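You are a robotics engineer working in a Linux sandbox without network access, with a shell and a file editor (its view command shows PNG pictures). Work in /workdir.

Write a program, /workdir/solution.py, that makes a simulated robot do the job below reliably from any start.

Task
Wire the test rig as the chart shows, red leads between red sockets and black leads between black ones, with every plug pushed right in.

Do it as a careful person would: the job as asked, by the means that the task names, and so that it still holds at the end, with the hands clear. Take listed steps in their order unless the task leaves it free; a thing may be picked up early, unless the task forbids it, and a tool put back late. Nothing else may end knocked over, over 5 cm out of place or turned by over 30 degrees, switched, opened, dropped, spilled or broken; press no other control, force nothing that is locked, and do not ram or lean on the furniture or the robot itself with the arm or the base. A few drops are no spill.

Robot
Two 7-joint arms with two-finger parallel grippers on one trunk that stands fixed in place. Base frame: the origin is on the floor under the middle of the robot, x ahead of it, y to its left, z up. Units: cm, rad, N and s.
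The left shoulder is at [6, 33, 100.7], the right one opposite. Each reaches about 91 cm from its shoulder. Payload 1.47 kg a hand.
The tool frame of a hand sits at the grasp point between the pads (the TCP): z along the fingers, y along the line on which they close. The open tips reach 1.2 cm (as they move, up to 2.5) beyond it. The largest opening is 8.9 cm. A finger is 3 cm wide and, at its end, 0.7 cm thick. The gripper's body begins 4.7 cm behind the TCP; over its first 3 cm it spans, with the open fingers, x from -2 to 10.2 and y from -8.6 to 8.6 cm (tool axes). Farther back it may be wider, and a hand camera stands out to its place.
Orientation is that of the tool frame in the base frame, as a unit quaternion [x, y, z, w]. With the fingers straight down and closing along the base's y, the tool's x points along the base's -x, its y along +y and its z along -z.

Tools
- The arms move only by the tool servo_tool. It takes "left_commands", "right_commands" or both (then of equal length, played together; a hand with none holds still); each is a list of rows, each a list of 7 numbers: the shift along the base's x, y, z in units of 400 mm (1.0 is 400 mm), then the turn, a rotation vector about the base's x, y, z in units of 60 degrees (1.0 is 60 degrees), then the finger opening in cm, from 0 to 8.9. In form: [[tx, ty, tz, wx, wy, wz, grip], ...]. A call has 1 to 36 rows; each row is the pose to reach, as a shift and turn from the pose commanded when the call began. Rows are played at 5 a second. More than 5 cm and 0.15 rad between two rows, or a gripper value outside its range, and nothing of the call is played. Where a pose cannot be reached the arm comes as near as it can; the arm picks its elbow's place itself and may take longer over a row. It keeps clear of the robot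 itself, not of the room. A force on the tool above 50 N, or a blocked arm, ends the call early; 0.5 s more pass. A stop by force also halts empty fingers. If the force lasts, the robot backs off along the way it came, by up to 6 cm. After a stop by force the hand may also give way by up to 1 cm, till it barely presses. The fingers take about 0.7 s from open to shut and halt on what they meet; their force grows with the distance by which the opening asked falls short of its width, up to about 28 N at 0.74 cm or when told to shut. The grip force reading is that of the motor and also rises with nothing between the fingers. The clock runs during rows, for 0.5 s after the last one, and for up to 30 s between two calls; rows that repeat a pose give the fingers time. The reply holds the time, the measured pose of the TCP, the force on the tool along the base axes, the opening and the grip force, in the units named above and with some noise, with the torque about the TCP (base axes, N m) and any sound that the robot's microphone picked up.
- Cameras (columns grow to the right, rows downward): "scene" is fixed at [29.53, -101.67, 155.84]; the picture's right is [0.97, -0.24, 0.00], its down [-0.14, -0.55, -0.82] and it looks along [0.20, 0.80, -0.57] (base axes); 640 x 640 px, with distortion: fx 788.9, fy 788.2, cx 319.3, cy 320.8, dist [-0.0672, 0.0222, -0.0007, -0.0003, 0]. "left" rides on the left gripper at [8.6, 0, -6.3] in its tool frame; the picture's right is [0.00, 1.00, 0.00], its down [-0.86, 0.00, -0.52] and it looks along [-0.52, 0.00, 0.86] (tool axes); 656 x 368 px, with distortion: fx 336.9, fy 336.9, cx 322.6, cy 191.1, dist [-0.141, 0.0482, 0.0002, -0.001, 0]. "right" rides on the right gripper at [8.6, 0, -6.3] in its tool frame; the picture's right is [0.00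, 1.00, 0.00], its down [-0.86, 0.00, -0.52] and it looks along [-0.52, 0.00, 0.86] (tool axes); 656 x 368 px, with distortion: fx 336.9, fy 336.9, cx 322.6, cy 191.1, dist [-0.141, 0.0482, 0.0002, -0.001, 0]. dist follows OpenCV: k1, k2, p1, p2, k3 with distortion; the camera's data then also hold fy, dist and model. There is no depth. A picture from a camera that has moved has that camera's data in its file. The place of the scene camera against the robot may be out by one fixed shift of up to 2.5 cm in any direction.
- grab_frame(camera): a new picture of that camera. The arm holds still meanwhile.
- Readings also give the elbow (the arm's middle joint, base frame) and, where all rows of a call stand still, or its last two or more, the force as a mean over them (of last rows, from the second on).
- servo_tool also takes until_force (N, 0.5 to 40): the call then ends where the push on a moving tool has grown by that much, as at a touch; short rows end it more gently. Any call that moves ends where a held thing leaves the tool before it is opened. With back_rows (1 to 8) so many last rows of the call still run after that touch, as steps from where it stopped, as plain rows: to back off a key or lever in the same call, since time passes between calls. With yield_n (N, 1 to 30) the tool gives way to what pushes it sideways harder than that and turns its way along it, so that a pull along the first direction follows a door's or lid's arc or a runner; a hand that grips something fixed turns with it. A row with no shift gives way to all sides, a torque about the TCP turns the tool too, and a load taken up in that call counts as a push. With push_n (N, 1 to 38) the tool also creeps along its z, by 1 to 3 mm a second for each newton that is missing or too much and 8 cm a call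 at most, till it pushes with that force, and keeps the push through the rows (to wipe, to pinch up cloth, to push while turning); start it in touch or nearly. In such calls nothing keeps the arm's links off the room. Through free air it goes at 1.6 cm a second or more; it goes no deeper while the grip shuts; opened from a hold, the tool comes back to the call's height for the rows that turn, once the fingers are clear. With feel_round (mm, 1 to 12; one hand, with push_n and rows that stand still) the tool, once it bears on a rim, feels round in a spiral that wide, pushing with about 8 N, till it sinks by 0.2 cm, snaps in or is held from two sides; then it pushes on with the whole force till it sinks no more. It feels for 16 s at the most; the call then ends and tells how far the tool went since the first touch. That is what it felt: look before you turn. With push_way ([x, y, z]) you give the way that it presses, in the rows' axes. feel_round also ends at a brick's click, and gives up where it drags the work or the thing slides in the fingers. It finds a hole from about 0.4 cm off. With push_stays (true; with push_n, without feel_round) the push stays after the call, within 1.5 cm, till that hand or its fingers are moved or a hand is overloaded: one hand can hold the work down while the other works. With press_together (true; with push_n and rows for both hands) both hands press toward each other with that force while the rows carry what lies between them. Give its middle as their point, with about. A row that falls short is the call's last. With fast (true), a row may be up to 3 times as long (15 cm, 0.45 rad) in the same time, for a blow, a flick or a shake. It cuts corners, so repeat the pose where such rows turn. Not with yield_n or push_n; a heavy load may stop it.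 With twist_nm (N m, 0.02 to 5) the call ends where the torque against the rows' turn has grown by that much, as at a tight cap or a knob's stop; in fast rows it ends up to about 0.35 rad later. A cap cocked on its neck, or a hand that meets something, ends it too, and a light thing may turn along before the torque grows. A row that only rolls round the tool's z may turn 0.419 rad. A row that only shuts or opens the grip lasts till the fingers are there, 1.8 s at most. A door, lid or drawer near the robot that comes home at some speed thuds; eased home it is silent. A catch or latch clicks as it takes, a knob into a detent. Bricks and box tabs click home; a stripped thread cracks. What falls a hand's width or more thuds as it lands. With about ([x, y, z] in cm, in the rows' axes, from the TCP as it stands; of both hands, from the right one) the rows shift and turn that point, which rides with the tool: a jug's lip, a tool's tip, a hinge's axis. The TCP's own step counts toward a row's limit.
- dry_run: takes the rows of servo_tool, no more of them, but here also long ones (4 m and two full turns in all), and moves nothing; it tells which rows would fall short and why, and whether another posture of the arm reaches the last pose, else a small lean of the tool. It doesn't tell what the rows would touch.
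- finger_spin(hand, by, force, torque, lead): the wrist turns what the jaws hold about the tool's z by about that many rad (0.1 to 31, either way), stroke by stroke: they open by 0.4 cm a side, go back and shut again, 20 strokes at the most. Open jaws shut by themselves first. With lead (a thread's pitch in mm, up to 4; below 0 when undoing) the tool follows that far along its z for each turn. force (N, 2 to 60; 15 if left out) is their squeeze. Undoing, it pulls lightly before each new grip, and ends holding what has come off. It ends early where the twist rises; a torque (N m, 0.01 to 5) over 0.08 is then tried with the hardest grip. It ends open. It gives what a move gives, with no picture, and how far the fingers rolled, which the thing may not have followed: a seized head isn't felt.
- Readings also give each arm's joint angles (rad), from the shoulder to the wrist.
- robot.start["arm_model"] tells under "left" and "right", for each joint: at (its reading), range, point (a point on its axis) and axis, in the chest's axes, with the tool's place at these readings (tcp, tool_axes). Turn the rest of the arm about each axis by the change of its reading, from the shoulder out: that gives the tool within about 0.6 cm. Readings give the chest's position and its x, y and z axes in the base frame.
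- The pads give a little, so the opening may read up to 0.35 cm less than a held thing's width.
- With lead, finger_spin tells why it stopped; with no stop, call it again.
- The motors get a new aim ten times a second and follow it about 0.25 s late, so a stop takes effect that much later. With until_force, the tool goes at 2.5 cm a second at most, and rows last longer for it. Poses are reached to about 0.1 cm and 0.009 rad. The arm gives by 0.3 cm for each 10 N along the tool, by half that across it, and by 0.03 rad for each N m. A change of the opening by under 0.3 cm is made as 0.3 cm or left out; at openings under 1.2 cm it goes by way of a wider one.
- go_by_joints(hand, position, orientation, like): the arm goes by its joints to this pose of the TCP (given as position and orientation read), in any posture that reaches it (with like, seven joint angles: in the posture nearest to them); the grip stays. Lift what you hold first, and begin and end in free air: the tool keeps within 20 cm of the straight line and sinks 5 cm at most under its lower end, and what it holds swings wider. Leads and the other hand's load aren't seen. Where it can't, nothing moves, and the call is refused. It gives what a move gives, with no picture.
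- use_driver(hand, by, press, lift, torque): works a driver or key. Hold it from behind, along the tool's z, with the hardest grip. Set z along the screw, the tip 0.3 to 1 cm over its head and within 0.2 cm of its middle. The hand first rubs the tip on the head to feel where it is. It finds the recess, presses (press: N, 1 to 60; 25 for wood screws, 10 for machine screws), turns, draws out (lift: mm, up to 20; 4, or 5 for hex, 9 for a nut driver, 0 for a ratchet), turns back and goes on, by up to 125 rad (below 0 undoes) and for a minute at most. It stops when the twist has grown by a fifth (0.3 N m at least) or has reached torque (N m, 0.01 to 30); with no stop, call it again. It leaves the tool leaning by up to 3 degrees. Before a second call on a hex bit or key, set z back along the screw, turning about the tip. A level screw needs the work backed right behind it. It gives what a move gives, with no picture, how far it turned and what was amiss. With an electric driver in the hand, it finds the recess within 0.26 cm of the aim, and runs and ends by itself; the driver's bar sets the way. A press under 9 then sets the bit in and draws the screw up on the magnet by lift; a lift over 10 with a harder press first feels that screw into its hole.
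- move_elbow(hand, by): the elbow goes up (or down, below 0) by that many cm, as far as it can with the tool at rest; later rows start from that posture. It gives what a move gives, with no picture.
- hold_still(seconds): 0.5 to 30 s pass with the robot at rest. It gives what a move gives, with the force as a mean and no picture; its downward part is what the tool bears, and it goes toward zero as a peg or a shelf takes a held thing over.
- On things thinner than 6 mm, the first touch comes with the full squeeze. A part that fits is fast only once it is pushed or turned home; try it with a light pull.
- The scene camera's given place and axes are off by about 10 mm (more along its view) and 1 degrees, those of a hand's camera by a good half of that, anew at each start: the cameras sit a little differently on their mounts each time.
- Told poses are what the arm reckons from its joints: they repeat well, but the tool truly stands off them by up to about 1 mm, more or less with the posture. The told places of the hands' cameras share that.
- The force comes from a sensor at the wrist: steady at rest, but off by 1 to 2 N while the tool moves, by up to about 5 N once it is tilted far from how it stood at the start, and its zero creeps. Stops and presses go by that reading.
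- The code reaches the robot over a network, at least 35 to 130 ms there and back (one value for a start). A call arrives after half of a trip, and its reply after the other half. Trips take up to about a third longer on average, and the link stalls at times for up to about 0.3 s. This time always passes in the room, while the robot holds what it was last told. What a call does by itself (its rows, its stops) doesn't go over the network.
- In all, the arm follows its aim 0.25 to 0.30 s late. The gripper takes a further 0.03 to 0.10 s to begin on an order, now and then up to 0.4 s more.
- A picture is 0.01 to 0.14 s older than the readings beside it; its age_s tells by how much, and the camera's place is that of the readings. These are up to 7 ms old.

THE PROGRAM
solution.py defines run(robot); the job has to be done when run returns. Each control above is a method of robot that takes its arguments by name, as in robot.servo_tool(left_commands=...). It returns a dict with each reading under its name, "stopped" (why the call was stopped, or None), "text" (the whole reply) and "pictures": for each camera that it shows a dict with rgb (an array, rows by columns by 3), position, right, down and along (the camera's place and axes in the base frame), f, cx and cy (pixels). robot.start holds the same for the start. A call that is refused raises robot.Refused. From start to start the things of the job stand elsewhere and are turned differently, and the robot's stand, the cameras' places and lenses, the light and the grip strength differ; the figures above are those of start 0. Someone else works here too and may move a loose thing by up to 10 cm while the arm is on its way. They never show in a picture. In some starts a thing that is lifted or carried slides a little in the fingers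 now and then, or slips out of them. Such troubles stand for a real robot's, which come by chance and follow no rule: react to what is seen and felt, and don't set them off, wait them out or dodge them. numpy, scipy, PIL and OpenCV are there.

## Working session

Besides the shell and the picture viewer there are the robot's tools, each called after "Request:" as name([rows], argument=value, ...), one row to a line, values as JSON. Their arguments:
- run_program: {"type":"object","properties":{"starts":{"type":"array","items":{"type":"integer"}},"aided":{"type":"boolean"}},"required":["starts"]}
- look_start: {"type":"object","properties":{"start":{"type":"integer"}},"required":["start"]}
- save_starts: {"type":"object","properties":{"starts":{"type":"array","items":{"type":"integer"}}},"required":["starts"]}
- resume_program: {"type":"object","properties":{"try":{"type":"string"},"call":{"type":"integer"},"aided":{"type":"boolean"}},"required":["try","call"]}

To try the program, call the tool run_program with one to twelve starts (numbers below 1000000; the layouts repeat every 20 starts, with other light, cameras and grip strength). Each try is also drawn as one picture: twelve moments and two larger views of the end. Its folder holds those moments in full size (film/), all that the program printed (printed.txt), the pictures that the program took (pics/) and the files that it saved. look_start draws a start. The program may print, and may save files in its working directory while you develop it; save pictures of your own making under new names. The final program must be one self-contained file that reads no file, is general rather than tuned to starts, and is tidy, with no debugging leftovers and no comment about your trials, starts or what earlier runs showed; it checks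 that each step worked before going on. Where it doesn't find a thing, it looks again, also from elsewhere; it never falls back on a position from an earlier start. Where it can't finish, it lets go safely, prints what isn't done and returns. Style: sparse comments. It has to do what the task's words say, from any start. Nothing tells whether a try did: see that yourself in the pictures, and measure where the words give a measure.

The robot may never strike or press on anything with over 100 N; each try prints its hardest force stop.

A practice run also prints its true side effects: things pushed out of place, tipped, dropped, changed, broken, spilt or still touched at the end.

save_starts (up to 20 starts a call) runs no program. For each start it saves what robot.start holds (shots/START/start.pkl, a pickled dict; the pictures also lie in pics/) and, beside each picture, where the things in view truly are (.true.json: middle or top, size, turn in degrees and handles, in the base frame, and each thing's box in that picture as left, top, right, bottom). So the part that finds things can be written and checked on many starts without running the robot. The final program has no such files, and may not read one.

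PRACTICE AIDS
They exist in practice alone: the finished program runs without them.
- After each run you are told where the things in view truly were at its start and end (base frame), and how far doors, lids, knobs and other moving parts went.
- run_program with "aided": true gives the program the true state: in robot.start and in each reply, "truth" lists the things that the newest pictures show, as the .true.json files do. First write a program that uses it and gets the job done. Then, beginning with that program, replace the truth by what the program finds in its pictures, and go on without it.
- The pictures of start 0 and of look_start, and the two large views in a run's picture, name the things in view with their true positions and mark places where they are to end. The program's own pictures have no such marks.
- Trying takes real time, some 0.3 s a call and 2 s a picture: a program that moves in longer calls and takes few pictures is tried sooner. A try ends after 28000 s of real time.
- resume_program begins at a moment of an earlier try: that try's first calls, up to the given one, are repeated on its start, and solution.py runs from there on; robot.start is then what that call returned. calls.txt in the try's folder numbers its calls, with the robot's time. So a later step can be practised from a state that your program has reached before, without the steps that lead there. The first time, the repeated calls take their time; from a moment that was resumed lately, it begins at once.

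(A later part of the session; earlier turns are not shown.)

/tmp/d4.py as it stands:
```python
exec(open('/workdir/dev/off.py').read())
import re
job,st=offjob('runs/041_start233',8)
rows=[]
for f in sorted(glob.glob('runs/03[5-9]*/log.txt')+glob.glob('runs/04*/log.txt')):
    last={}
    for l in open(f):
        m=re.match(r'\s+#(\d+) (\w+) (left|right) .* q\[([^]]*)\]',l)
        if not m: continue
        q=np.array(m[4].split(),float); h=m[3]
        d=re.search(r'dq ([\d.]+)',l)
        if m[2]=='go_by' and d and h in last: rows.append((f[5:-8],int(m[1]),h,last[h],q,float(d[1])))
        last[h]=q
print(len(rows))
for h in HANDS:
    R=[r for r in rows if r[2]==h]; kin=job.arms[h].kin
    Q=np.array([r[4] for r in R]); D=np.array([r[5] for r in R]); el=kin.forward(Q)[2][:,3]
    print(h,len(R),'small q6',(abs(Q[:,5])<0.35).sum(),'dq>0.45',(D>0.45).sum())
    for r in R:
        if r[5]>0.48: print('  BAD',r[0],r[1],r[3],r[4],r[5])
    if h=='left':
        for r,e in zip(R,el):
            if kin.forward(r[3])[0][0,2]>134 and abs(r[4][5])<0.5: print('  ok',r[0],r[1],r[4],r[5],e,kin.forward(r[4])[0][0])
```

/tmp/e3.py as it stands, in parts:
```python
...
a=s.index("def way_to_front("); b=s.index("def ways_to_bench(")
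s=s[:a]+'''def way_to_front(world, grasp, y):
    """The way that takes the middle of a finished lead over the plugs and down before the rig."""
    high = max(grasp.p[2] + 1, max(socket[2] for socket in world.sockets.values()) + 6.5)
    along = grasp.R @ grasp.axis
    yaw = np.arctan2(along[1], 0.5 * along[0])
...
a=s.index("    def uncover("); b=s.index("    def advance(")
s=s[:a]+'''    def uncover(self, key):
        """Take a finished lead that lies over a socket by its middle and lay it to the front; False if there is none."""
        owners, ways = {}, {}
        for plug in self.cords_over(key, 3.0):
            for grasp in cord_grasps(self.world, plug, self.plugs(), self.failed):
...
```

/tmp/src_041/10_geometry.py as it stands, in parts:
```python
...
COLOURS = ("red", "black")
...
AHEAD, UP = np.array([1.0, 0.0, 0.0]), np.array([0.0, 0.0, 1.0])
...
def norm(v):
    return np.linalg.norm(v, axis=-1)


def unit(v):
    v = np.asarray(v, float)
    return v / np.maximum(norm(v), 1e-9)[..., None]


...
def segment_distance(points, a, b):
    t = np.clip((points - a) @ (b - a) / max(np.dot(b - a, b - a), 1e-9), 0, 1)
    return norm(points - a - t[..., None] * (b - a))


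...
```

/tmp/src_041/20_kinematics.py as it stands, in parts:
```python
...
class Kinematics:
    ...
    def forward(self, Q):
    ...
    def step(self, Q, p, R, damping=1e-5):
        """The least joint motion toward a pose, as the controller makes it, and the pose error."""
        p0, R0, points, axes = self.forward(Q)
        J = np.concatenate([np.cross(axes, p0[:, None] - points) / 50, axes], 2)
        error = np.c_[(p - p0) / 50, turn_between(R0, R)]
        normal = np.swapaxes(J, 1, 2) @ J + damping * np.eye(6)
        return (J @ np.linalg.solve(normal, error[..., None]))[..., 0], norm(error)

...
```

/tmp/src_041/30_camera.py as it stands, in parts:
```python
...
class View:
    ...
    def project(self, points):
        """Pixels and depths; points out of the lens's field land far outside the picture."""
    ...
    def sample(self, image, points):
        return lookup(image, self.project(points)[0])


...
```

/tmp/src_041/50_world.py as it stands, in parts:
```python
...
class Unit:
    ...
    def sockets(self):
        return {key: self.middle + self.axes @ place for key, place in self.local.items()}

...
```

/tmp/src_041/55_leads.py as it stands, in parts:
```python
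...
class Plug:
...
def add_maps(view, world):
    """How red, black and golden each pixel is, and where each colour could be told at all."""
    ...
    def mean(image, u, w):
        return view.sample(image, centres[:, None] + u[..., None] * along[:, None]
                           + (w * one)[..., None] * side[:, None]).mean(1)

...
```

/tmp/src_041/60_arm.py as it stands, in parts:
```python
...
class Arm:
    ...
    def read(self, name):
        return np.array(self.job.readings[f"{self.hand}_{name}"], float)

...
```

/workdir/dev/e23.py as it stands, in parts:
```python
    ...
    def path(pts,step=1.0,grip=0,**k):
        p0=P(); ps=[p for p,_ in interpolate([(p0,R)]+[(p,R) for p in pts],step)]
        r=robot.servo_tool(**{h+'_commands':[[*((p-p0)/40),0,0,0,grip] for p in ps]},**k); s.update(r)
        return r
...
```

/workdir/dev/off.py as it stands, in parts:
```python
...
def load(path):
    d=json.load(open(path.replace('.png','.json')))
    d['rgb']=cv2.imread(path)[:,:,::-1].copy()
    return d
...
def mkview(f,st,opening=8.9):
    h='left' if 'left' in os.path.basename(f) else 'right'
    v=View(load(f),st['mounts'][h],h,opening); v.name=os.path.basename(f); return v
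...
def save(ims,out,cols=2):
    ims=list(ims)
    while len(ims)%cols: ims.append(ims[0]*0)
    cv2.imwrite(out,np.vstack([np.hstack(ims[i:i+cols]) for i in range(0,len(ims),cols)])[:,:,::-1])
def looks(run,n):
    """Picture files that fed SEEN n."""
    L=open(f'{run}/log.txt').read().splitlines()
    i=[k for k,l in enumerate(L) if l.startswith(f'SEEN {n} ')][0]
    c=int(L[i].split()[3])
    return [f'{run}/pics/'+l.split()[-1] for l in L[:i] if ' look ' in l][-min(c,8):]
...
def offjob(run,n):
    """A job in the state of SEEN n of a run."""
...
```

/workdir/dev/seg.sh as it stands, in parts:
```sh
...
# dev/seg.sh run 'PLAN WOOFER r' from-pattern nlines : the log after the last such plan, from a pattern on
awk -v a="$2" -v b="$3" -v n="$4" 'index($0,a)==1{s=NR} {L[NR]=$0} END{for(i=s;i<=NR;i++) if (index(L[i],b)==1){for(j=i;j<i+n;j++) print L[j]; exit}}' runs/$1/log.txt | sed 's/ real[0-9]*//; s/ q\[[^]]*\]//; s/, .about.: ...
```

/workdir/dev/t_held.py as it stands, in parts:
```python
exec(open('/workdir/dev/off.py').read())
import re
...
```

```bash
cd /workdir; export OMP_NUM_THREADS=1 OPENBLAS_NUM_THREADS=1; cat > /tmp/d6.py <<'E'
src=open('/tmp/d4.py').read().split("print(len(rows))")[0]; exec(src)
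kin=job.left.kin
park=np.array([-0.22,-0.81,0.12,2.05,0.21,0.87,0.67])
def stats(kin,a,b):
    p,R=kin.forward(np.linspace(a,b,21))[:2]
    off=segment_distance(p,p[0],p[-1]).max(); L=norm(p[-1]-p[0])
    return min(p[0,2],p[-1,2])-p[:,2].min(), off, L, p[:,2].max()-max(p[0,2],p[-1,2])
print('rejected',stats(kin,park,[-0.65,-0.81,0.43,2.24,-0.68,0.26,0.57]))
print('taken',stats(kin,park,[-0.18,-0.69,0.18,2.17,-1.19,0.52,0.88]))
S=np.array([stats(job.arms[r[2]].kin,r[3],r[4]) for r in rows if r[5]<0.15])
print('ok: sink',np.percentile(S[:,0],[50,90,99,100]),'off',np.percentile(S[:,1],[50,90,99,100]),'rise',np.percentile(S[:,3],[50,90,99,100]))
ratio=S[:,1]/(S[:,2]+1e-6)
i=np.argsort(-S[:,1]/(4+S[:,2]))[:10]; print(S[i])
E
python /tmp/d6.py | cut -c1-200
```

```text
rejected (np.float64(0.0), np.float64(3.0452392618335278), np.float64(7.373076579583115), np.float64(1.1822932786040212))
taken (np.float64(0.466323686645012), np.float64(3.374257009571419), np.float64(7.5045918654290364), np.float64(0.13016696840293207))
ok: sink [0.   0.   0.78 2.41] off [0.8  2.19 3.53 5.08] rise [0.   0.03 1.38 3.02]
[[0.   3.19 2.39 2.07]
 [0.   3.7  3.89 2.25]
 [0.   2.92 5.3  2.05]
 [1.71 2.06 3.59 0.  ]
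 [0.   2.08 4.41 1.46]
 [0.   2.29 5.45 0.01]
 [0.   1.85 3.65 1.49]
 [1.14 1.5  2.42 0.  ]
 [0.   1.84 3.89 1.33]
 [0.   2.73 7.74 0.11]]
```

```bash
cd /workdir; export OMP_NUM_THREADS=1 OPENBLAS_NUM_THREADS=1; cat > /tmp/d7.py <<'E'
src=open('/tmp/d4.py').read().split("print(len(rows))")[0]; exec(src)
for r in rows:
    if 0.17<r[4][5]<0.33 and 0.3<abs(r[4][4])<1.3: print(r[0],r[2],r[4],r[5])
kin=job.left.kin
q=np.array([-0.65,-0.81,0.43,2.24,-0.68,0.26,0.57]); p,R=(x[0] for x in kin.forward(q)[:2])
# self-motion curve
for sgn in (1,-1):
    Q=q[None].copy(); n0=None
    for i in range(14):
        p0,R0,points,axes=kin.forward(Q)
        J=np.concatenate([np.cross(axes,p0[:,None]-points)/50,axes],2)[0]
        n=np.linalg.svd(J.T)[2][-1]; n=n*np.sign(n@n0) if n0 is not None else n*sgn; n0=n
        print(sgn,Q[0],points[0,3]) if i%2==0 else None
        Q=Q+0.12*n
        for _ in range(3): Q=Q+kin.step(Q,p,R)[0]
E
python /tmp/d7.py | cut -c1-160; ls runs/039_start208 | grep -v seen; grep -n -i "lean" runs/039_start208/printed.txt | head -3
```

```text
035_start76 left [ 0.24 -0.39 -0.11  2.35 -1.05  0.32  1.3 ] 0.02
036_start142 right [ 1.64 -0.27 -1.29  2.05  0.56  0.27 -0.05] 0.02
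036_start142 left [-0.16 -0.46  0.34  2.43 -0.43  0.18  0.81] 0.01
036_start142 left [ 0.07 -0.14  0.36  2.18 -1.07  0.23  1.37] 0.02
036_start143 left [ 0.21 -0.41 -0.09  2.38 -1.    0.31  1.26] 0.02
036_start146 right [ 0.82  0.04 -0.56  1.98 -0.96  0.28  0.79] 0.02
036_start146 left [-0.01 -0.3   0.51  2.32 -0.97  0.23  1.39] 0.01
036_start147 right [ 0.71 -0.09  0.42  2.04  1.04  0.18  0.1 ] 0.03
036_start149 right [ 0.6  -0.15  0.56  2.22  0.36  0.26  1.54] 0.01
036_start152 right [ 0.23 -0.31  1.01  2.25  0.39  0.31  1.28] 0.01
036_start153 left [-0.41 -0.88  1.08  2.23 -0.92  0.27  1.8 ] 0.13
036_start156 right [-0.11 -0.37  0.81  2.2   0.59  0.27  1.14] 0.03
036_start156 left [ 0.39 -0.43  0.03  2.39 -1.08  0.2   1.41] 0.03
036_start176 left [ 0.83 -0.13 -0.61  1.8  -0.41  0.19  0.47] 0.07
036_start176 left [ 0.32 -0.11 -0.4   2.17 -0.62  0.22  0.76] 0.03
039_start201 left [ 0.01 -0.5   0.04  2.49  0.91  0.28 -0.61] 0.01
039_start201 left [-0.3  -0.54 -0.04  2.53 -0.85  0.32  0.84] 0.02
039_start201 left [-0.04 -0.5   0.02  2.49  0.92  0.29 -0.68] 0.01
039_start208 left [ 0.17 -0.62 -0.22  2.68  1.26  0.2  -1.52] 0.01
039_start208 left [ 0.07 -0.44  0.27  2.68  0.71  0.25 -1.13] 0.01
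039_start208 left [-0.54 -0.75  1.2   2.46  0.94  0.19  0.49] 0.04
039_start208 left [-0.03 -0.45  0.05  2.37  1.    0.23 -0.88] 0.01
039_start208 left [ 0.04 -0.6   0.04  2.55  0.93  0.24 -0.44] 0.01
039_start208 left [ 0.27 -0.41  0.08  2.62  0.84  0.2  -2.18] 0.03
039_start209 right [ 0.62 -0.15  0.55  2.21  0.35  0.26  1.55] 0.01
039_start210 left [-0.37 -0.88  1.06  2.29 -0.83  0.27  1.73] 0.02
039_start210 right [ 0.72 -0.2   0.14  1.68  0.39  0.18  0.6 ] 0.01
039_start210 right [ 0.02 -0.38  0.22  1.89  0.63  0.32 -0.67] 0.02
039_start213 left [-0.41 -0.87  1.09  2.23 -0.92  0.27  1.8 ] 0.12
039_start213 left [-0.27 -0.99  0.95  2.71 -1.16  0.27  0.64] 0.0
039_start213 left [-0.39 -1.01  0.71  2.56 -0.85  0.31  1.11] 0.02
039_start214 right [ 0.18 -0.12  0.26  2.12 -0.97  0.29  1.22] 0.03
039_start214 left [-0.17 -0.34  0.1   2.33 -0.76  0.22  1.08] 0.02
039_start214 left [-0.74 -0.67  1.    2.34 -0.89  0.31  1.36] 0.01
039_start214 left [-0.64 -0.43  0.47  2.08 -0.47  0.27  0.78] 0.01
039_start214 left [-0.15 -0.51  0.11  2.19 -0.54  0.26  1.11] 0.02
039_start215 right [ 0.69 -0.28 -0.01  2.38  0.81  0.18 -0.45] 0.03
039_start215 right [ 0.58 -0.28  0.09  2.37  0.86  0.2  -0.48] 0.01
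039_start216 right [-0.42 -0.32  1.2   2.39  0.36  0.23 -0.08] 0.02
039_start216 right [ 0.41 -0.37 -0.09  2.68  0.9   0.27  0.99] 0.02
039_start216 right [ 0.33  0.21  0.41  1.9   0.44  0.28 -0.28] 0.02
039_start216 left [ 0.04 -0.39 -0.19  1.92 -0.52  0.32 -0.19] 0.02
039_start217 right [ 0.23 -0.29  0.01  2.23  0.71  0.28 -0.44] 0.01
039_start217 right [ 0.65 -0.02  0.18  2.1  -1.14  0.3   1.07] 0.07
039_start217 left [-0.54 -0.91  1.11  2.46 -0.59  0.26  1.04] 0.01
039_start218 left [-0.03 -0.5   0.02  2.49  0.94  0.29 -0.69] 0.01
041_start222 right [ 1.06  0.19 -0.88  2.23 -0.62  0.24  1.36] 0.01
041_start222 left [ 2.    0.79 -1.66  2.01 -0.55  0.27  1.27] 0.03
041_start223 left [ 0.23 -0.41 -0.1   2.38 -1.01  0.32  1.26] 0.01
041_start226 right [ 0.14  0.23  0.39  1.87  0.53  0.26 -0.58] 0.02
041_start226 right [ 0.81  0.08 -0.54  1.97 -0.94  0.28  0.81] 0.02
041_start228 right [-0.21 -0.44  0.76  2.25 -0.77  0.28  1.02] 0.02
041_start228 right [ 0.64 -0.53  0.1   2.56  0.87  0.21 -0.44] 0.0
041_start228 left [ 0.11 -0.61 -0.17  2.66  1.29  0.24 -1.53] 0.01
041_start229 right [ 0.56 -0.15  0.6   2.21  0.35  0.24  1.56] 0.01
041_start232 right [ 0.21 -0.33  1.04  2.27  0.38  0.31  1.26] 0.01
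041_start233 right [ 1.01 -0.78 -0.23  2.52  1.18  0.22  0.11] 0.01
041_start233 right [ 0.08 -0.68  0.43  2.68 -1.29  0.25  1.84] 0.01
041_start233 right [ 0.23 -0.42  0.2   2.35 -1.06  0.32  1.35] 0.03
041_start233 left [-0.25 -1.01  0.94  2.71 -1.16  0.28  0.65] 0.01
041_start233 left [-0.39 -1.02  0.71  2.57 -0.84  0.3   1.11] 0.03
041_start236 left [-0.01 -0.36  0.72  2.43  0.38  0.21  0.93] 0.01
041_start236 left [ 0.56 -0.29  0.03  1.7   0.32  0.26 -0.14] 0.02
041_start239 right [-0.17  0.04  1.31  2.33  0.81  0.19  1.58] 0.04
1 [-0.65 -0.81  0.43  2.24 -0.68  0.26  0.57] [ -6.94  20.41 124.35]
1 [-0.55 -0.77  0.37  2.22 -0.84  0.31  0.68] [ -7.49  22.48 125.05]
1 [-0.43 -0.74  0.31  2.2  -0.99  0.38  0.78] [ -7.95  24.89 125.7 ]
1 [-0.28 -0.71  0.24  2.18 -1.12  0.46  0.86] [ -8.26  27.58 126.25]
1 [-0.12 -0.69  0.15  2.17 -1.24  0.55  0.91] [ -8.34  30.45 126.65]
1 [ 0.05 -0.67  0.06  2.16 -1.33  0.65  0.95] [ -8.14  33.38 126.88]
1 [ 0.23 -0.67 -0.03  2.15 -1.41  0.75  0.97] [ -7.65  36.32 126.93]
-1 [-0.65 -0.81  0.43  2.24 -0.68  0.26  0.57] [ -6.94  20.41 124.35]
-1 [-0.73 -0.84  0.48  2.26 -0.51  0.22  0.44] [ -6.37  18.66 123.65]
-1 [-0.8  -0.87  0.53  2.27 -0.33  0.2   0.31] [ -5.79  17.15 122.96]
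-1 [-0.85 -0.9   0.57  2.28 -0.15  0.19  0.18] [ -5.18  15.82 122.27]
-1 [-0.91 -0.93  0.62  2.28  0.03  0.18  0.04] [ -4.53  14.59 121.57]
-1 [-0.96 -0.96  0.66  2.28  0.21  0.19 -0.1 ] [ -3.81  13.4  120.82]
-1 [-1.01 -1.    0.69  2.27  0.4   0.21 -0.24] [ -2.98  12.2  119.99]
calls.txt
film
film.png
log.txt
pics
printed.txt
solution.py
state.pkl
1:verdict ["HIGH ('IN', 'black') 0.2"] heights known 10 pushes 13 shifts 22 strokes 4 leant 6 troubles 17 guards 42 drawn 0
```

```bash
cd /workdir; export OMP_NUM_THREADS=1 OPENBLAS_NUM_THREADS=1; cat > /tmp/h1.py <<'E'
exec(open('/workdir/dev/off.py').read())
run='runs/041_start225'
job,st=offjob(run,27)
ims=[]
for n in (27,22):
  for f in looks(run,n)[-4:]:
    v=mkview(f,st)
    for key in (('TWEETER','red'),('WOOFER','red')):
        s=job.world.sockets[key]
        uv=v.project(s+1.5*UP-[0,1.7,0])[0]
        im=cv2.getRectSubPix(v.rgb,(80,80),tuple(map(float,uv)))
        im=cv2.resize(im,None,fx=4,fy=4,interpolation=cv2.INTER_CUBIC)
        for c in COLOURS:
          for z in (0,2.7):
            q=(v.project(job.world.sockets[key[0],c]+z*UP)[0]-uv+39.5)*4+1.5
            cv2.circle(im,tuple(q.round().astype(int)),2,(0,255,0),-1)
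        cv2.putText(im,'%s el %.0f d %.0f'%(key[0],np.degrees(np.arcsin(unit(v.p-s)[2])),norm(v.p-s)),(3,12),0,0.45,(0,255,255))
        ims.append(im)
save(ims[:12],'v/a.png',4)
E
python /tmp/h1.py; sed -n '/^def add_maps/,/^def trace/p' src/55_leads.py | head -150
```

```text
def add_maps(view, world):
    """How red, black and golden each pixel is, and where each colour could be told at all."""
    if hasattr(view, "cord_map"):
        return
    rgb = cv2.GaussianBlur(view.rgb.astype(np.float32), (0, 0), 0.7)
    scale = view.scale = view.focal[0] * abs(view.R[2, 2]) ** 0.5 / (view.p[2] - world.bench - 1)
    tint = redness(rgb)
    red = np.clip((tint - np.clip(np.median(tint), 0, 0.12) - 0.08) / 0.24, 0, 1)
    level = np.log(rgb.max(-1) + 10)
    around = cv2.morphologyEx(cv2.GaussianBlur(level, (0, 0), 1), cv2.MORPH_CLOSE, disc(1.5 * scale))
    not_red = 1 - np.clip(2 * red, 0, 1)
    black = np.clip((around - level - 0.15) / 0.6, 0, 1) * not_red
    matt = cv2.morphologyEx(level, cv2.MORPH_OPEN, disc(max(1, 0.17 * scale)))
    solid = np.clip((around - matt - 0.2) / 0.45, 0, 1) * not_red
    yellow = (rgb[..., 1] - rgb[..., 2]) / (rgb[..., 1] + rgb[..., 2] + 16)
    gold = np.clip((yellow - cv2.morphologyEx(yellow, cv2.MORPH_OPEN, disc(0.6 * scale)) - 0.03) / 0.12, 0, 1)
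    lit = np.clip((around - np.percentile(around, 60) + 1.15) / 0.3, 0, 1).astype(np.float32)
    lit = cv2.erode(lit, disc(0.15 * scale))
    view.cord_map = {"red": cv2.GaussianBlur(red, (0, 0), 0.09 * scale),
                     "black": cv2.GaussianBlur(black, (0, 0), 0.09 * scale)}
    view.plug_map = {"red": cv2.GaussianBlur(np.clip(1.3 * red, 0, 1), (0, 0), 0.07 * scale),
                     "black": cv2.GaussianBlur(solid, (0, 0), 0.07 * scale)}
    view.thick_map = {c: cv2.GaussianBlur(view.plug_map[c], (0, 0), 0.45 * scale) for c in COLOURS}
    view.gold_map = cv2.GaussianBlur(gold * not_red, (0, 0), 0.08 * scale)
    clear = 1 - cv2.dilate(world.dark_sides(view), disc(0.2 * scale)).astype(np.float32)
    view.open_map = {"red": view.free, "black": view.free * clear * np.maximum(lit, np.clip(2 * black, 0, 1))}


def visibility(view, world, colour, points):
    return view.sample(view.open_map[colour], points) * ~world.hidden(view.p, points)


def plug_fit(view, colour, centres, axes, band):
    """How well plugs at these poses explain the picture, about 1 at best."""
    ray = unit(centres - view.p)
    slant = np.abs((ray * axes).sum(-1, keepdims=True))
    side = unit(np.cross(ray, axes))
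    along = np.cross(side, ray)
    upright = np.sqrt(1 - np.minimum(slant, 1) ** 2)
    half = BARREL_L / 2 * upright
    end = half + 0.75 * BARREL_R * slant
    one = np.ones_like(half)

    def mean(image, u, w):
        return view.sample(image, centres[:, None] + u[..., None] * along[:, None]
                           + (w * one)[..., None] * side[:, None]).mean(1)

    image = view.plug_map[colour]
    flank_u, flank_w = half * np.repeat([-0.85, -0.4, 0, 0.4, 0.85], 2), np.tile([-1, 1], 5)
    flanks = mean(image, flank_u, flank_w * (BARREL_R - band)) - mean(image, flank_u, flank_w * (BARREL_R + band))
    nose_w, back_w = np.array([-0.4, 0.4]), np.array([-0.5, 0.5])
    nose = mean(image, np.tile(end - band, 2), nose_w) - mean(image, np.tile(end + band, 2), nose_w * 1.15)
    back = mean(image, np.tile(band - end, 2), back_w) - mean(image, np.tile(-end - band, 2), back_w * 1.2)
    sleeve = mean(image, -half - upright * np.array([0.5, 1.0, 1.5]), np.zeros(3))
    pin_u = half + upright * np.array([0.5, 0.8, 1.1, 1.4])
    pin = mean(view.gold_map, pin_u, np.zeros(4)) - 0.4 * mean(image, pin_u, np.zeros(4))
    return 0.45 * flanks + 0.15 * nose + 0.1 * back + 0.12 * sleeve + 0.25 * pin


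def fit_plug(views, world, colour, centre, axis=None, reach=0.5):
    """The plug that best explains the views near a place; None if too few of them see it."""
    ring = centre + np.r_[np.zeros((1, 3)), 1.2 * np.eye(3)[:2], -1.2 * np.eye(3)[:2]]
    weights = np.array([visibility(view, world, colour, ring).mean() ** 2 * view.scale ** 0.5 for view in views])
    order = [i for i in np.argsort(-weights)[:5] if weights[i] > 0.3 * views[i].scale ** 0.5]
    if len(order) < 2:
        return None
    random = np.random.default_rng(1)

    def score(C, A, band):
        fits = np.array([plug_fit(views[i], colour, C, A, band) for i in order])
        sunk = np.maximum(world.bench + 0.5 - C[:, 2] + 1.2 * np.abs(A[:, 2]), 0)
        return weights[order] @ fits / weights[order].sum() - 0.3 * sunk - 0.02 * np.abs(A[:, 2])

    count = 700
    C = centre + random.normal(size=(count, 3)) * reach * [0.6, 0.6, 0.5]
    A = unit(random.normal(size=(count, 3)) * [1, 1, 0.6] if axis is None
             else axis + 0.25 * random.normal(size=(count, 3)))
    for spread, band in ((0.3, 0.3), (0.22, 0.28), (0.16, 0.25), (0.12, 0.22), (0.08, 0.2), (0.05, 0.2), (0.035, 0.2)):
        best = np.argsort(-score(C, A, band))[:24 if spread > 0.1 else 10]
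        pick = np.r_[best, random.choice(best, 240)]
        noise = random.normal(size=(2, len(pick), 3)) * (np.arange(len(pick)) >= len(best))[:, None]
        C, A = C[pick] + spread * noise[0], unit(A[pick] + 0.7 * spread * noise[1])
    scores = score(C, A, 0.2)
    best = np.argsort(-scores)[:20]
    best = best[A[best] @ A[best[0]] > 0.9]
    return Plug(colour, C[best].mean(0), unit(A[best].mean(0)), float(scores.max()))


def plug_seeds(views, world, colour):
    """Places where the views agree on something as thick as a barrel."""
    row = np.array(list(world.sockets.values()))
    heights = world.bench + np.arange(0.6, 13, 0.3)
    seeds = []
    for view in views:
        thick = view.thick_map[colour] * view.open_map[colour]
        peaks = np.argwhere((thick > 0.52) & (thick == ndimage.maximum_filter(thick, int(1.5 * view.scale))))
        if not len(peaks):
            continue
        rays = view.rays(peaks[:, ::-1])
        rays = rays[rays[:, 2] < -0.4]
        points = view.p + rays[:, None] * ((heights - view.p[2]) / rays[:, 2:])[..., None]
        others = [v for v in views if v is not view]
        seen = np.array([visibility(v, world, colour, points) for v in others])
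        value = np.array([v.sample(v.thick_map[colour], points) for v in others])
        agree = (seen * value).sum(0) / (seen.sum(0) + 0.25) - 0.004 * (heights - world.bench)
        x, y, gap = points[..., 0], points[..., 1], world.rig_distance(points)
        agree[(gap < 0.35) | ((gap > 9) & (heights > world.bench + 4)) | (y > world.wall - 1)
              | (y < row[:, 1].min() - 16) | (x > world.chart_x - 2) | (x < world.front - 7)] = 0
        seeds += [(agree[i].max(), points[i, agree[i].argmax()]) for i in range(len(points))]
    places = []
    for strength, place in sorted(seeds, key=lambda seed: -seed[0]):
        near_socket = (norm((row - place)[:, :2]) < 1.1) & (place[2] - row[:, 2] < 0.5)
        seated = any(segment_distance(place, s, s + 3.5 * UP) < 1.3 for s in world.plugged)
        if strength > 0.42 and not near_socket.any() and not seated and all(norm(place - p) > 1.1 for p in places):
            places.append(place)
    return places


def thickness(views, world, colour, place):
    """How much of a barrel the views that see a place find there, up to 1; None if too few of them see it."""
    seen = np.array([visibility(view, world, colour, place[None])[0] for view in views])
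    value = np.array([view.sample(view.thick_map[colour], place[None])[0] for view in views])
    return seen @ value / seen.sum() if seen.sum() > 1.5 else None


def believable(world, plugs):
    """Those of the fitted plugs that could be where they seem to be, each once and the clearest first."""
    kept = []
    for plug in sorted((plug for plug in plugs if plug and plug.score > 0.5), key=lambda plug: -plug.score):
        socket, gaps = world.socket_under(plug), world.rig_distance(np.array([plug.tail, plug.centre, plug.tip]))
        if socket is not None:
            plug.centre, plug.axis = np.r_[socket[:2], plug.centre[2]], -UP
        elif (gaps < [-0.1, 0.3, -0.4]).any() or (gaps[1] > 9 and plug.centre[2] > world.bench + 2.4):
            continue
        if (all(norm(plug.centre - s - 1.4 * UP) > 1.3 for s in world.plugged)
                and all(segment_distance(plug.centre, k.tail, k.tip) > 1.05 for k in kept)):
            kept.append(plug)
    return kept


def find_plugs(views, world, colour):
    """Loose plugs of one colour, the clearest first."""
    plugs = believable(world, [fit_plug(views, world, colour, place) for place in plug_seeds(views, world, colour)])
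    # Two plugs that touch make one blot in the pictures.
    for plug, side, along in itertools.product(list(plugs), (1.4, -1.4), (0, 1.2, -1.2)):
        place = plug.centre + side * unit(np.cross(plug.axis, UP)) + along * plug.axis
        if (abs(plug.axis[2]) < 0.5 and all(segment_distance(place, k.tail, k.tip) > 1.05 for k in plugs)
                and (thickness(views, world, colour, place) or 0) > 0.55):
            twins = [fit_plug(views, world, colour, place, sense * plug.axis, 0.3) for sense in (1, -1)]
            plugs = believable(world, plugs + twins)
```

View /workdir/v/a.png

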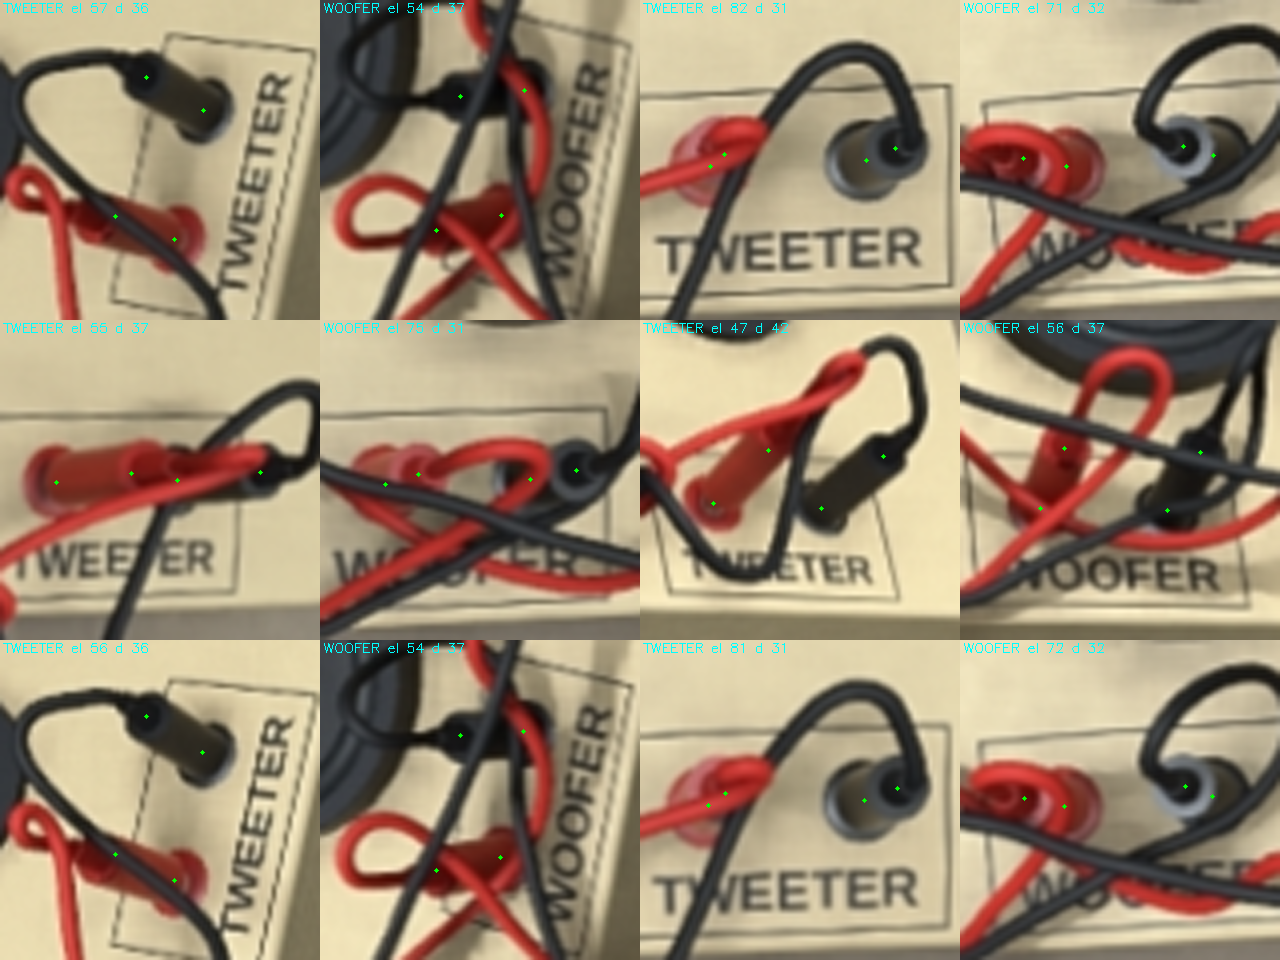

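```bash
cd /workdir; export OMP_NUM_THREADS=1 OPENBLAS_NUM_THREADS=1; grep -n "SLEEVE\|BARREL_L,\|BARREL_R," src/10_geometry.py | head; sed -n '/^class View/,/^def /p' src/30_camera.py | head -60; cat > /tmp/h2.py <<'E'
exec(open('/workdir/dev/off.py').read())
import re
out=[]
runs=sorted(glob.glob('runs/039_*')+glob.glob('runs/041_*'))[int(sys.argv[1])::2]
for run in runs:
    N=len(glob.glob(run+'/seen*.pkl'))
    for n in (range(11,N+1) if '225' in run else range(N-3,N+1)):
        job,st=offjob(run,n); w=job.world
        for f in looks(run,n)[-4:]:
            v=mkview(f,st); add_maps(v,w)
            for c,L in job.leads.items():
                for port in L.seated:
                    s=w.sockets[port,c]; ray=unit(s+1.5*UP-v.p); side=unit(np.cross(ray,UP)); up=np.cross(side,ray)
                    up*=np.sign(up[2])
                    a,b=np.meshgrid(np.arange(-2,5.01,0.05),np.arange(-1.5,1.51,0.05),indexing='ij')
                    P=s+a[...,None]*up+b[...,None]*side
                    if v.sample(v.free,P[20:-20:10,20:-20:5]).min()<0.99 or norm(s-v.p)>50: continue
                    other='red' if c=='black' else 'black'
                    maps=np.array([v.sample(m,P) for m in (v.plug_map[c],v.plug_map[other],v.cord_map[c],v.cord_map[other])]).astype(np.float16)
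                    out.append(dict(run=run[5:],n=n,key=(port,c),cos=up[2],d=norm(s-v.p),maps=maps,f=f,yaw=np.arctan2(ray[1],ray[0])))
pickle.dump(out,open(f'/tmp/h2_{sys.argv[1]}.pkl','wb')); print(len(out))
E
(python /tmp/h2.py 0 & python /tmp/h2.py 1; wait)
```

```text
22:BARREL_R, BARREL_L, PIN_R, PIN_L, SLEEVE_R, SLEEVE_L = 0.65, 2.8, 0.2, 1.6, 0.3, 1.1
class View:
    """One picture. `mount` is the camera's correction (shift, turn), shared by all its pictures."""

    def __init__(self, picture, mount, hand, opening):
        self.rgb = np.ascontiguousarray(picture["rgb"])
        self.told_p = np.array(picture["position"], float)
        self.told_R = frame(np.array(picture["along"], float), np.array(picture["right"], float))
        self.focal = np.array([picture["f"], picture.get("fy", picture["f"])], float)
        self.centre = np.array([picture["cx"], picture["cy"]], float)
        self.dist = np.array(picture.get("dist", np.zeros(5)), float)
        self.mount, self.hand = mount, hand
        self.place(mount)
        self.free = 1 - self.finger_mask(opening).astype(np.float32)

    def finger_mask(self, opening):
        mask = np.zeros(self.rgb.shape[:2], np.uint8)
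        tip = FINGER_TIP - 1.3 * (opening / WIDE) ** 3
        sections = ((tip + 0.15, 0.8), (tip - 0.6, 1.4), (tip - 5, 1.9))
        for side in (-1, 1):
            corners = np.array([[x, side * (opening / 2 + y), z] for x in (-1.65, 0, 1.65)
                                for z, thick in sections for y in (-0.15, thick)])
            uv = self.project((corners - CAMERA_PLACE) @ CAMERA_AXES @ self.told_R.T + self.told_p)[0]
            cv2.fillConvexPoly(mask, cv2.convexHull(uv[uv[:, 0] > -900].astype(np.int32)), 1)
        return mask

    def place(self, mount):
        self.p = self.told_p + self.told_R @ mount[:3]
        self.R = self.told_R @ turn(mount[3:])

    def project(self, points):
        """Pixels and depths; points out of the lens's field land far outside the picture."""
        c = (points - self.p) @ self.R
        depth = np.maximum(c[..., 2], 1e-3)
        x, y = c[..., 0] / depth, c[..., 1] / depth
        r2 = x * x + y * y
        k1, k2, p1, p2, k3 = self.dist
        gain = 1 + r2 * (k1 + r2 * (k2 + r2 * k3))
        uv = np.stack([x * gain + 2 * p1 * x * y + p2 * (r2 + 2 * x * x),
                       y * gain + p1 * (r2 + 2 * y * y) + 2 * p2 * x * y], -1) * self.focal + self.centre
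        return np.where((r2 < 2.5)[..., None], uv, -999.0), depth

    def rays(self, uv):
        K = np.array([[self.focal[0], 0, self.centre[0]], [0, self.focal[1], self.centre[1]], [0, 0, 1]])
        xy = cv2.undistortPointsIter(np.asarray(uv, float).reshape(-1, 1, 2), K, self.dist, None, None,
                                     (cv2.TERM_CRITERIA_COUNT, 20, 0)).reshape(-1, 2)
        return unit(np.c_[xy, np.ones(len(xy))] @ self.R.T)

    def at_height(self, uv, z):
        rays = self.rays(uv)
        return self.p + rays * ((z - self.p[2]) / rays[:, 2:])

    def inside(self, uv, border=2):
        h, w = self.rgb.shape[:2]
        return (uv > border).all(-1) & (uv[..., 0] < w - 1 - border) & (uv[..., 1] < h - 1 - border)

    def sample(self, image, points):
        return lookup(image, self.project(points)[0])


def lookup(image, uv):
915
1316
```

```bash
cd /workdir; export OMP_NUM_THREADS=1 OPENBLAS_NUM_THREADS=1; cat > /tmp/h3.py <<'E'
import pickle,numpy as np,cv2,collections,sys
from scipy.ndimage import map_coordinates as mc
np.set_printoptions(precision=2,suppress=True,linewidth=200)
D=pickle.load(open('/tmp/h2_0.pkl','rb'))+pickle.load(open('/tmp/h2_1.pkl','rb'))
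H=np.arange(-0.5,1.41,0.1)
def S(m,a,b): return mc(m.astype(np.float32),[(a+2)/0.05,(b+1.5)/0.05],order=1,mode='nearest')
def prof(d):
    c=d['cos']; s=np.sqrt(1-c*c); m=d['maps'][0]
    # lateral alignment
    sh=np.arange(-0.25,0.26,0.05); a=np.linspace(0.8,2.4,5)*c
    fl=[sum((S(m,a,a*0+x+g*0.45)-S(m,a,a*0+x+g*0.85)).mean() for g in (-1,1)) for x in sh]
    x=sh[np.argmax(fl)]
    out=[]
    for g in (-1,1):
        a=(2.8+H)*c+0.35*s
        inner=np.mean([S(m,a-t,a*0+x+g*0.5) for t in (0.2,0.4)],0)
        outer=np.mean([S(m,a+t,a*0+x+g*0.55) for t in (0.2,0.4,0.6)],0)
        out.append(inner-outer)
    return np.array(out),max(fl)/2
for d in D: d['p'],d['fl']=prof(d)
G=collections.defaultdict(list)
for d in D:
    if d['cos']>0.45: G[d['run'],d['n'],d['key']].append(d)
res=[]
for k,L in G.items():
    p=np.sum([d['p'].mean(0) for d in L],0)
    i=p.argmax(); res.append((k,len(L),H[i],p[i]/len(L),(p[i]-p[np.abs(H)<0.16].max())))
pos=lambda k:k[0]=='041_start225' and k[2]==('TWEETER','red')
for r in res:
    if pos(r[0]): print('POS',r[0][1],r[1],np.array(r[2:]))
neg=[r for r in res if not pos(r[0])]
for nv in (1,2,3):
  A=np.array([r[2:] for r in neg if min(r[1],3)==nv]); print(nv,len(A),'h pct',np.percentile(A[:,0],[5,25,50,75,95,99]),'margin pct',np.percentile(A[:,2],[90,95,99,100]))
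for r in sorted(neg,key=lambda r:-r[4])[:14]: print(r[0],r[1],np.array(r[2:]))
E
python /tmp/h3.py
```

```text
POS 11 2 [0.4  0.72 0.14]
POS 14 3 [0.2  0.61 0.  ]
POS 15 3 [0.1  0.59 0.  ]
POS 16 3 [0.2  0.69 0.04]
POS 17 2 [0.1  0.52 0.  ]
POS 18 3 [0.9  0.56 1.26]
POS 19 1 [0.7  0.74 0.43]
POS 20 2 [0.7  0.57 0.37]
POS 21 2 [0.5  0.62 0.24]
POS 22 3 [0.8  0.41 0.59]
POS 27 3 [0.9  0.38 0.46]
1 226 h pct [-0.2  -0.    0.1   0.2   0.67  1.2 ] margin pct [0.12 0.23 0.64 0.9 ]
2 377 h pct [-0.1 -0.   0.1  0.2  0.4  1.3] margin pct [0.08 0.14 0.57 1.12]
3 135 h pct [-0.1  -0.    0.1   0.2   0.79  1.4 ] margin pct [0.16 1.16 2.29 2.29]
('039_start208', 41, ('OUT', 'black')) 4 [0.5  0.49 2.29]
('039_start208', 42, ('OUT', 'black')) 4 [0.5  0.49 2.29]
('039_start208', 43, ('OUT', 'black')) 4 [0.5  0.49 2.29]
('041_start233', 28, ('IN', 'red')) 4 [1.   0.   2.18]
('041_start233', 29, ('IN', 'red')) 4 [1.   0.   2.18]
('041_start233', 30, ('IN', 'red')) 4 [1.   0.   2.18]
('041_start233', 28, ('OUT', 'red')) 4 [0.5  0.89 1.16]
('041_start233', 29, ('OUT', 'red')) 4 [0.5  0.89 1.16]
('041_start233', 30, ('OUT', 'red')) 4 [0.5  0.89 1.16]
('041_start225', 19, ('WOOFER', 'black')) 2 [1.2  0.36 1.12]
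('041_start227', 19, ('HIGH', 'red')) 1 [0.8  0.92 0.9 ]
('041_start227', 18, ('HIGH', 'red')) 1 [0.7  0.91 0.79]
('041_start227', 20, ('HIGH', 'red')) 2 [0.9  0.59 0.7 ]
('041_start232', 21, ('HIGH', 'red')) 1 [1.2  0.83 0.66]
```

```bash
cd /workdir; export OMP_NUM_THREADS=1 OPENBLAS_NUM_THREADS=1; python - <<'E'
exec(open('/workdir/dev/off.py').read())
for run,ns in (('runs/041_start233',(27,28,29,30)),('runs/041_start225',(25,26,27)),('runs/039_start208',(40,41,42))):
    for n in ns: print(run,n,[os.path.basename(f) for f in looks(run,n)])
    print(len(os.listdir(run+'/pics')))
E
awk '/^SEEN 17 /{c=1} /^SEEN 18 /{c=0} c' runs/041_start225/log.txt | grep -v " look " | cut -c1-215 | sed 's/ real[0-9]*//; s/ q\[[^]]*\]//' | head -40
```

```text
runs/041_start233 27 ['945_left.png', '947_left.png', '949_left.png', '951_left.png']
runs/041_start233 28 ['985_left.png', '985_left.png', '985_left.png', '985_left.png']
runs/041_start233 29 ['985_left.png', '985_left.png', '985_left.png', '985_left.png']
runs/041_start233 30 ['985_left.png', '985_left.png', '985_left.png', '985_left.png']
378
runs/041_start225 25 ['898_left.png', '900_left.png', '902_left.png', '904_left.png']
runs/041_start225 26 ['906_left.png', '908_left.png', '910_left.png', '912_left.png']
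runs/041_start225 27 ['916_right.png', '918_right.png', '920_right.png', '922_right.png']
344
runs/039_start208 40 ['983_left.png', '983_left.png', '983_left.png', '983_left.png']
runs/039_start208 41 ['983_left.png', '983_left.png', '983_left.png', '983_left.png']
runs/039_start208 42 ['983_left.png', '983_left.png', '983_left.png', '983_left.png']
492
SEEN 17 views 4 bench 74.05
      0 HIGH b[50.49  0.97 81.25][-0. -0. -1.]0.90 mate None 0.0 cord 55 gap 1.4 
      1  b[37.22 46.37 74.63][-0.24  0.97  0.03]0.85 mate 2 3.2 cord 52 gap 8.5 
      2  b[41.29 47.37 74.64][-0.24  0.97  0.01]0.85 mate 1 3.2 cord 52 gap 4.4 
SHIFT b[50.49  0.97 81.25][-0. -0. -1.]0.90 right cost 6.16 grasp 6.10 cord retreat [ 0.   -0.01  1.  ] axis [-1. -0. -0.] centre [-0.5  -0.    1.52] open 3.0
  #572 servo right n1  t1258.5 p[35.09, -22.55, 101.54] F[0.3, 0.1, 0.7] w3.04   
  #573 go_by right n0  t1260.7 p[38.8, -21.6, 101.4] F[0.0, 0.1, 0.8] w3.04 dq 0.01  
  #574 go_by right n0  t1262.9 p[43.74, -22.0, 101.05] F[0.1, 0.1, 0.6] w3.04 dq 0.02  
  #575 go_by right n0  t1265.1 p[49.38, -24.3, 100.29] F[0.2, 0.2, 0.5] w3.04 dq 0.06  
  #576 servo right n8 {'until_force': 3} t1270.5 p[49.44, -24.3, 89.23] F[0.0, 0.2, 0.8] w3.04   
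TOUCH False [-0.03  0.99  0.  ]
  #577 servo right n1  t1271.5 p[49.47, -24.29, 89.21] F[1.5, 0.5, 0.4] w0.48   
  #578 dry ok
LAY [ 37.62 -15.25  77.18]
  #579 servo right n3 {'until_force': 6} t1272.9 p[49.37, -24.33, 89.34] F[2.0, 0.8, -3.6] w0.48  stopped in row 2 (right hand): the force on the tool changed by
  #580 servo right n1 {'until_force': 6} t1273.7 p[49.57, -24.27, 89.28] F[0.5, 0.1, -1.3] w0.48   
SNAG None [ 0.5  0.3 -4. ]
  #581 servo right n4 {'until_force': 6} t1274.9 p[49.47, -24.31, 89.43] F[1.4, 0.5, -2.8] w0.48  stopped in row 2 (right hand): the force on the tool changed by
  #582 servo right n1 {'until_force': 6} t1275.7 p[49.64, -24.23, 89.35] F[0.2, -0.1, 0.1] w0.48   
  #583 dry ok
LAY [ 37.62 -15.19  77.18]
  #584 servo right n3 {'until_force': 6} t1277.0 p[49.64, -24.28, 89.55] F[0.2, 0.1, -0.4] w0.48  stopped in row 2 (right hand): the force on the tool changed by
  #585 servo right n1 {'until_force': 6} t1277.8 p[49.67, -24.17, 89.46] F[0.2, -0.7, 2.6] w0.48   
SNAG None [-1.3 -0.4 -0.8]
  #586 servo right n8 {'until_force': 6} t1279.0 p[49.61, -24.2, 89.77] F[-0.1, -0.4, 2.3] w0.48  stopped in row 2 (right hand): the force on the tool changed by
  #587 servo right n1 {'until_force': 6} t1279.8 p[49.75, -24.12, 89.67] F[-0.2, -0.7, 4.8] w0.48   
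  #588 dry ok
LAY [ 37.62 -15.08  77.18]
  #589 servo right n2 {'until_force': 6} t1281.4 p[49.65, -24.16, 90.09] F[-0.4, -1.0, 0.0] w0.48  stopped in row 2 (right hand): the force on the tool changed b
  #590 servo right n1 {'until_force': 6} t1282.2 p[49.79, -24.08, 89.76] F[-0.2, -0.6, 3.2] w0.48   
SNAG None [-1.9 -1.5 -0.4]
  #591 servo right n25 {'until_force': 3} t1284.8 p[49.83, -24.1, 89.74] F[-0.2, -0.3, 3.6] w0.48  stopped in row 3 (right hand): the force on the tool changed b
  #592 servo right n1  t1286.0 p[49.77, -24.09, 89.67] F[0.2, 0.3, 0.7] w2.96   
  #593 servo right n1 {'until_force': 5.0} t1286.8 p[49.78, -24.1, 89.68] F[0.3, 0.1, 0.6] w2.96   
  #594 servo right n3 {'until_force': 5.0} t1288.8 p[49.75, -24.09, 93.28] F[0.3, 0.2, 0.5] w2.96   
  #595 servo right n1  t1290.0 p[49.75, -24.09, 93.27] F[0.2, 0.3, 0.6] w8.84   
  #596 go_by right n0  t1292.4 p[42.49, -16.39, 97.45] F[0.5, 0.2, 1.0] w8.84 dq 0.03  
  #597 go_by right n0  t1294.5 p[35.26, -12.8, 99.82] F[0.2, 0.3, 0.6] w8.84 dq 0.01  
  #598 go_by right n0  t1296.7 p[29.9, -12.6, 101.13] F[0.1, -0.3, 0.8] w8.84 dq 0.01  
  #600 servo right n8  t1299.0 p[40.3, -15.57, 102.13] F[0.2, 0.2, 0.7] w8.84   
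```

```bash
cd /workdir; export OMP_NUM_THREADS=1 OPENBLAS_NUM_THREADS=1; cat > /tmp/h4.py <<'E'
import pickle,numpy as np,cv2,collections,sys
from scipy.ndimage import map_coordinates as mc
np.set_printoptions(precision=2,suppress=True,linewidth=200)
D=pickle.load(open('/tmp/h2_0.pkl','rb'))+pickle.load(open('/tmp/h2_1.pkl','rb'))
seen=set(); E=[]
for d in D:
    k=(d['f'],d['key'])
    if k not in seen and not ('225' in d['run'] and 10<d['n']<18 and d['key']==('TWEETER','red') and 0): seen.add(k); E.append(d)
D=E
def S(m,a,b): return mc(m.astype(np.float32),[np.atleast_1d((a+2)/0.05),np.atleast_1d((b+1.5)/0.05)],order=1,mode='nearest')
def cover(d,h,wd,align):
    c=d['cos']; s=np.sqrt(1-c*c); m=d['maps'][0]; x=0
    if align:
        sh=np.arange(-0.25,0.26,0.05); a=np.linspace(0.8,2.4,5)*c
        x=sh[np.argmax([sum((S(m,a,a*0+x+g*0.45)-S(m,a,a*0+x+g*0.85)).mean() for g in (-1,1)) for x in sh])]
    a=(2.8+h)*c+np.sqrt(0.65**2-wd**2)*s
    any_=d['maps'].max(0)
    return np.array([S(any_,a,x+g*wd)[0] for g in (-1,1)])
pos=lambda k:k[0]=='041_start225' and k[2]==('TWEETER','red') and k[1]>=18
for h,wd,align in ((0.4,0.5,1),(0.4,0.5,0),(0.5,0.5,1),(0.3,0.5,1),(0.4,0.45,1),(0.4,0.55,1),(0.5,0.55,1)):
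    G=collections.defaultdict(list)
    for d in D:
        if d['cos']>0.45: G[d['run'],d['n'],d['key']].append(cover(d,h,wd,align))
    for name,f in (('min',lambda L:np.min(L)),('meanmin',lambda L:np.min(L,1).mean()),('mean',lambda L:np.mean(L))):
        P=[f(L) for k,L in G.items() if pos(k)]
        N=[f(L) for k,L in G.items() if not pos(k) and len(L)>=2]
        print(h,wd,align,name,'pos',np.array(P),'neg',len(N),np.percentile(N,[50,90,95,98,99,100]))
E
python /tmp/h4.py; grep -h -A1 "^TOUCH" runs/039*/log.txt runs/041*/log.txt | grep -o " w0\.[0-9]*" | sort | uniq -c | tr '\n' ' '
```

```text
0.4 0.5 1 min pos [0.56 0.66 0.38 0.31 0.66 0.62] neg 486 [0.03 0.12 0.16 0.24 0.32 0.66]
0.4 0.5 1 meanmin pos [0.78 0.66 0.43 0.36 0.78 0.81] neg 486 [0.1  0.35 0.45 0.49 0.52 0.8 ]
0.4 0.5 1 mean pos [0.83 0.82 0.71 0.66 0.89 0.91] neg 486 [0.27 0.54 0.6  0.69 0.73 0.9 ]
0.4 0.5 0 min pos [0.34 0.44 0.08 0.04 0.29 0.39] neg 486 [0.03 0.12 0.15 0.25 0.44 0.63]
0.4 0.5 0 meanmin pos [0.66 0.44 0.1  0.1  0.66 0.67] neg 486 [0.09 0.35 0.45 0.51 0.63 0.76]
0.4 0.5 0 mean pos [0.74 0.72 0.55 0.54 0.83 0.84] neg 486 [0.28 0.55 0.62 0.69 0.77 0.88]
0.5 0.5 1 min pos [0.46 0.53 0.32 0.19 0.52 0.53] neg 486 [0.02 0.07 0.09 0.16 0.19 0.56]
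0.5 0.5 1 meanmin pos [0.71 0.53 0.32 0.25 0.74 0.79] neg 486 [0.06 0.34 0.42 0.48 0.51 0.68]
0.5 0.5 1 mean pos [0.82 0.74 0.66 0.59 0.87 0.89] neg 486 [0.24 0.52 0.6  0.67 0.69 0.84]
0.3 0.5 1 min pos [0.58 0.67 0.42 0.45 0.7  0.77] neg 486 [0.07 0.21 0.26 0.37 0.52 0.88]
0.3 0.5 1 meanmin pos [0.82 0.67 0.53 0.46 0.81 0.85] neg 486 [0.17 0.4  0.5  0.55 0.61 0.93]
0.3 0.5 1 mean pos [0.85 0.83 0.76 0.72 0.91 0.93] neg 486 [0.33 0.58 0.63 0.73 0.78 0.96]
0.4 0.45 1 min pos [0.52 0.77 0.55 0.38 0.76 0.76] neg 486 [0.05 0.13 0.17 0.26 0.34 0.59]
0.4 0.45 1 meanmin pos [0.8  0.77 0.56 0.47 0.88 0.9 ] neg 486 [0.12 0.38 0.47 0.52 0.55 0.73]
0.4 0.45 1 mean pos [0.85 0.88 0.78 0.72 0.94 0.95] neg 486 [0.31 0.57 0.65 0.71 0.73 0.86]
0.4 0.55 1 min pos [0.39 0.45 0.23 0.25 0.45 0.5 ] neg 486 [0.03 0.12 0.16 0.28 0.39 0.79]
0.4 0.55 1 meanmin pos [0.66 0.45 0.33 0.26 0.64 0.69] neg 486 [0.1  0.36 0.43 0.51 0.54 0.86]
0.4 0.55 1 mean pos [0.79 0.7  0.66 0.61 0.82 0.85] neg 486 [0.26 0.52 0.6  0.71 0.75 0.93]
0.5 0.55 1 min pos [0.31 0.4  0.21 0.16 0.5  0.52] neg 486 [0.01 0.06 0.09 0.17 0.24 0.55]
0.5 0.55 1 meanmin pos [0.61 0.4  0.25 0.19 0.65 0.72] neg 486 [0.06 0.31 0.41 0.46 0.5  0.7 ]
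0.5 0.55 1 mean pos [0.78 0.67 0.62 0.56 0.82 0.86] neg 486 [0.23 0.5  0.57 0.66 0.71 0.85]
     22  w0.0       1  w0.27       2  w0.28       3  w0.29       2  w0.32       2  w0.33       1  w0.4       1  w0.48       1  w0.79 
```

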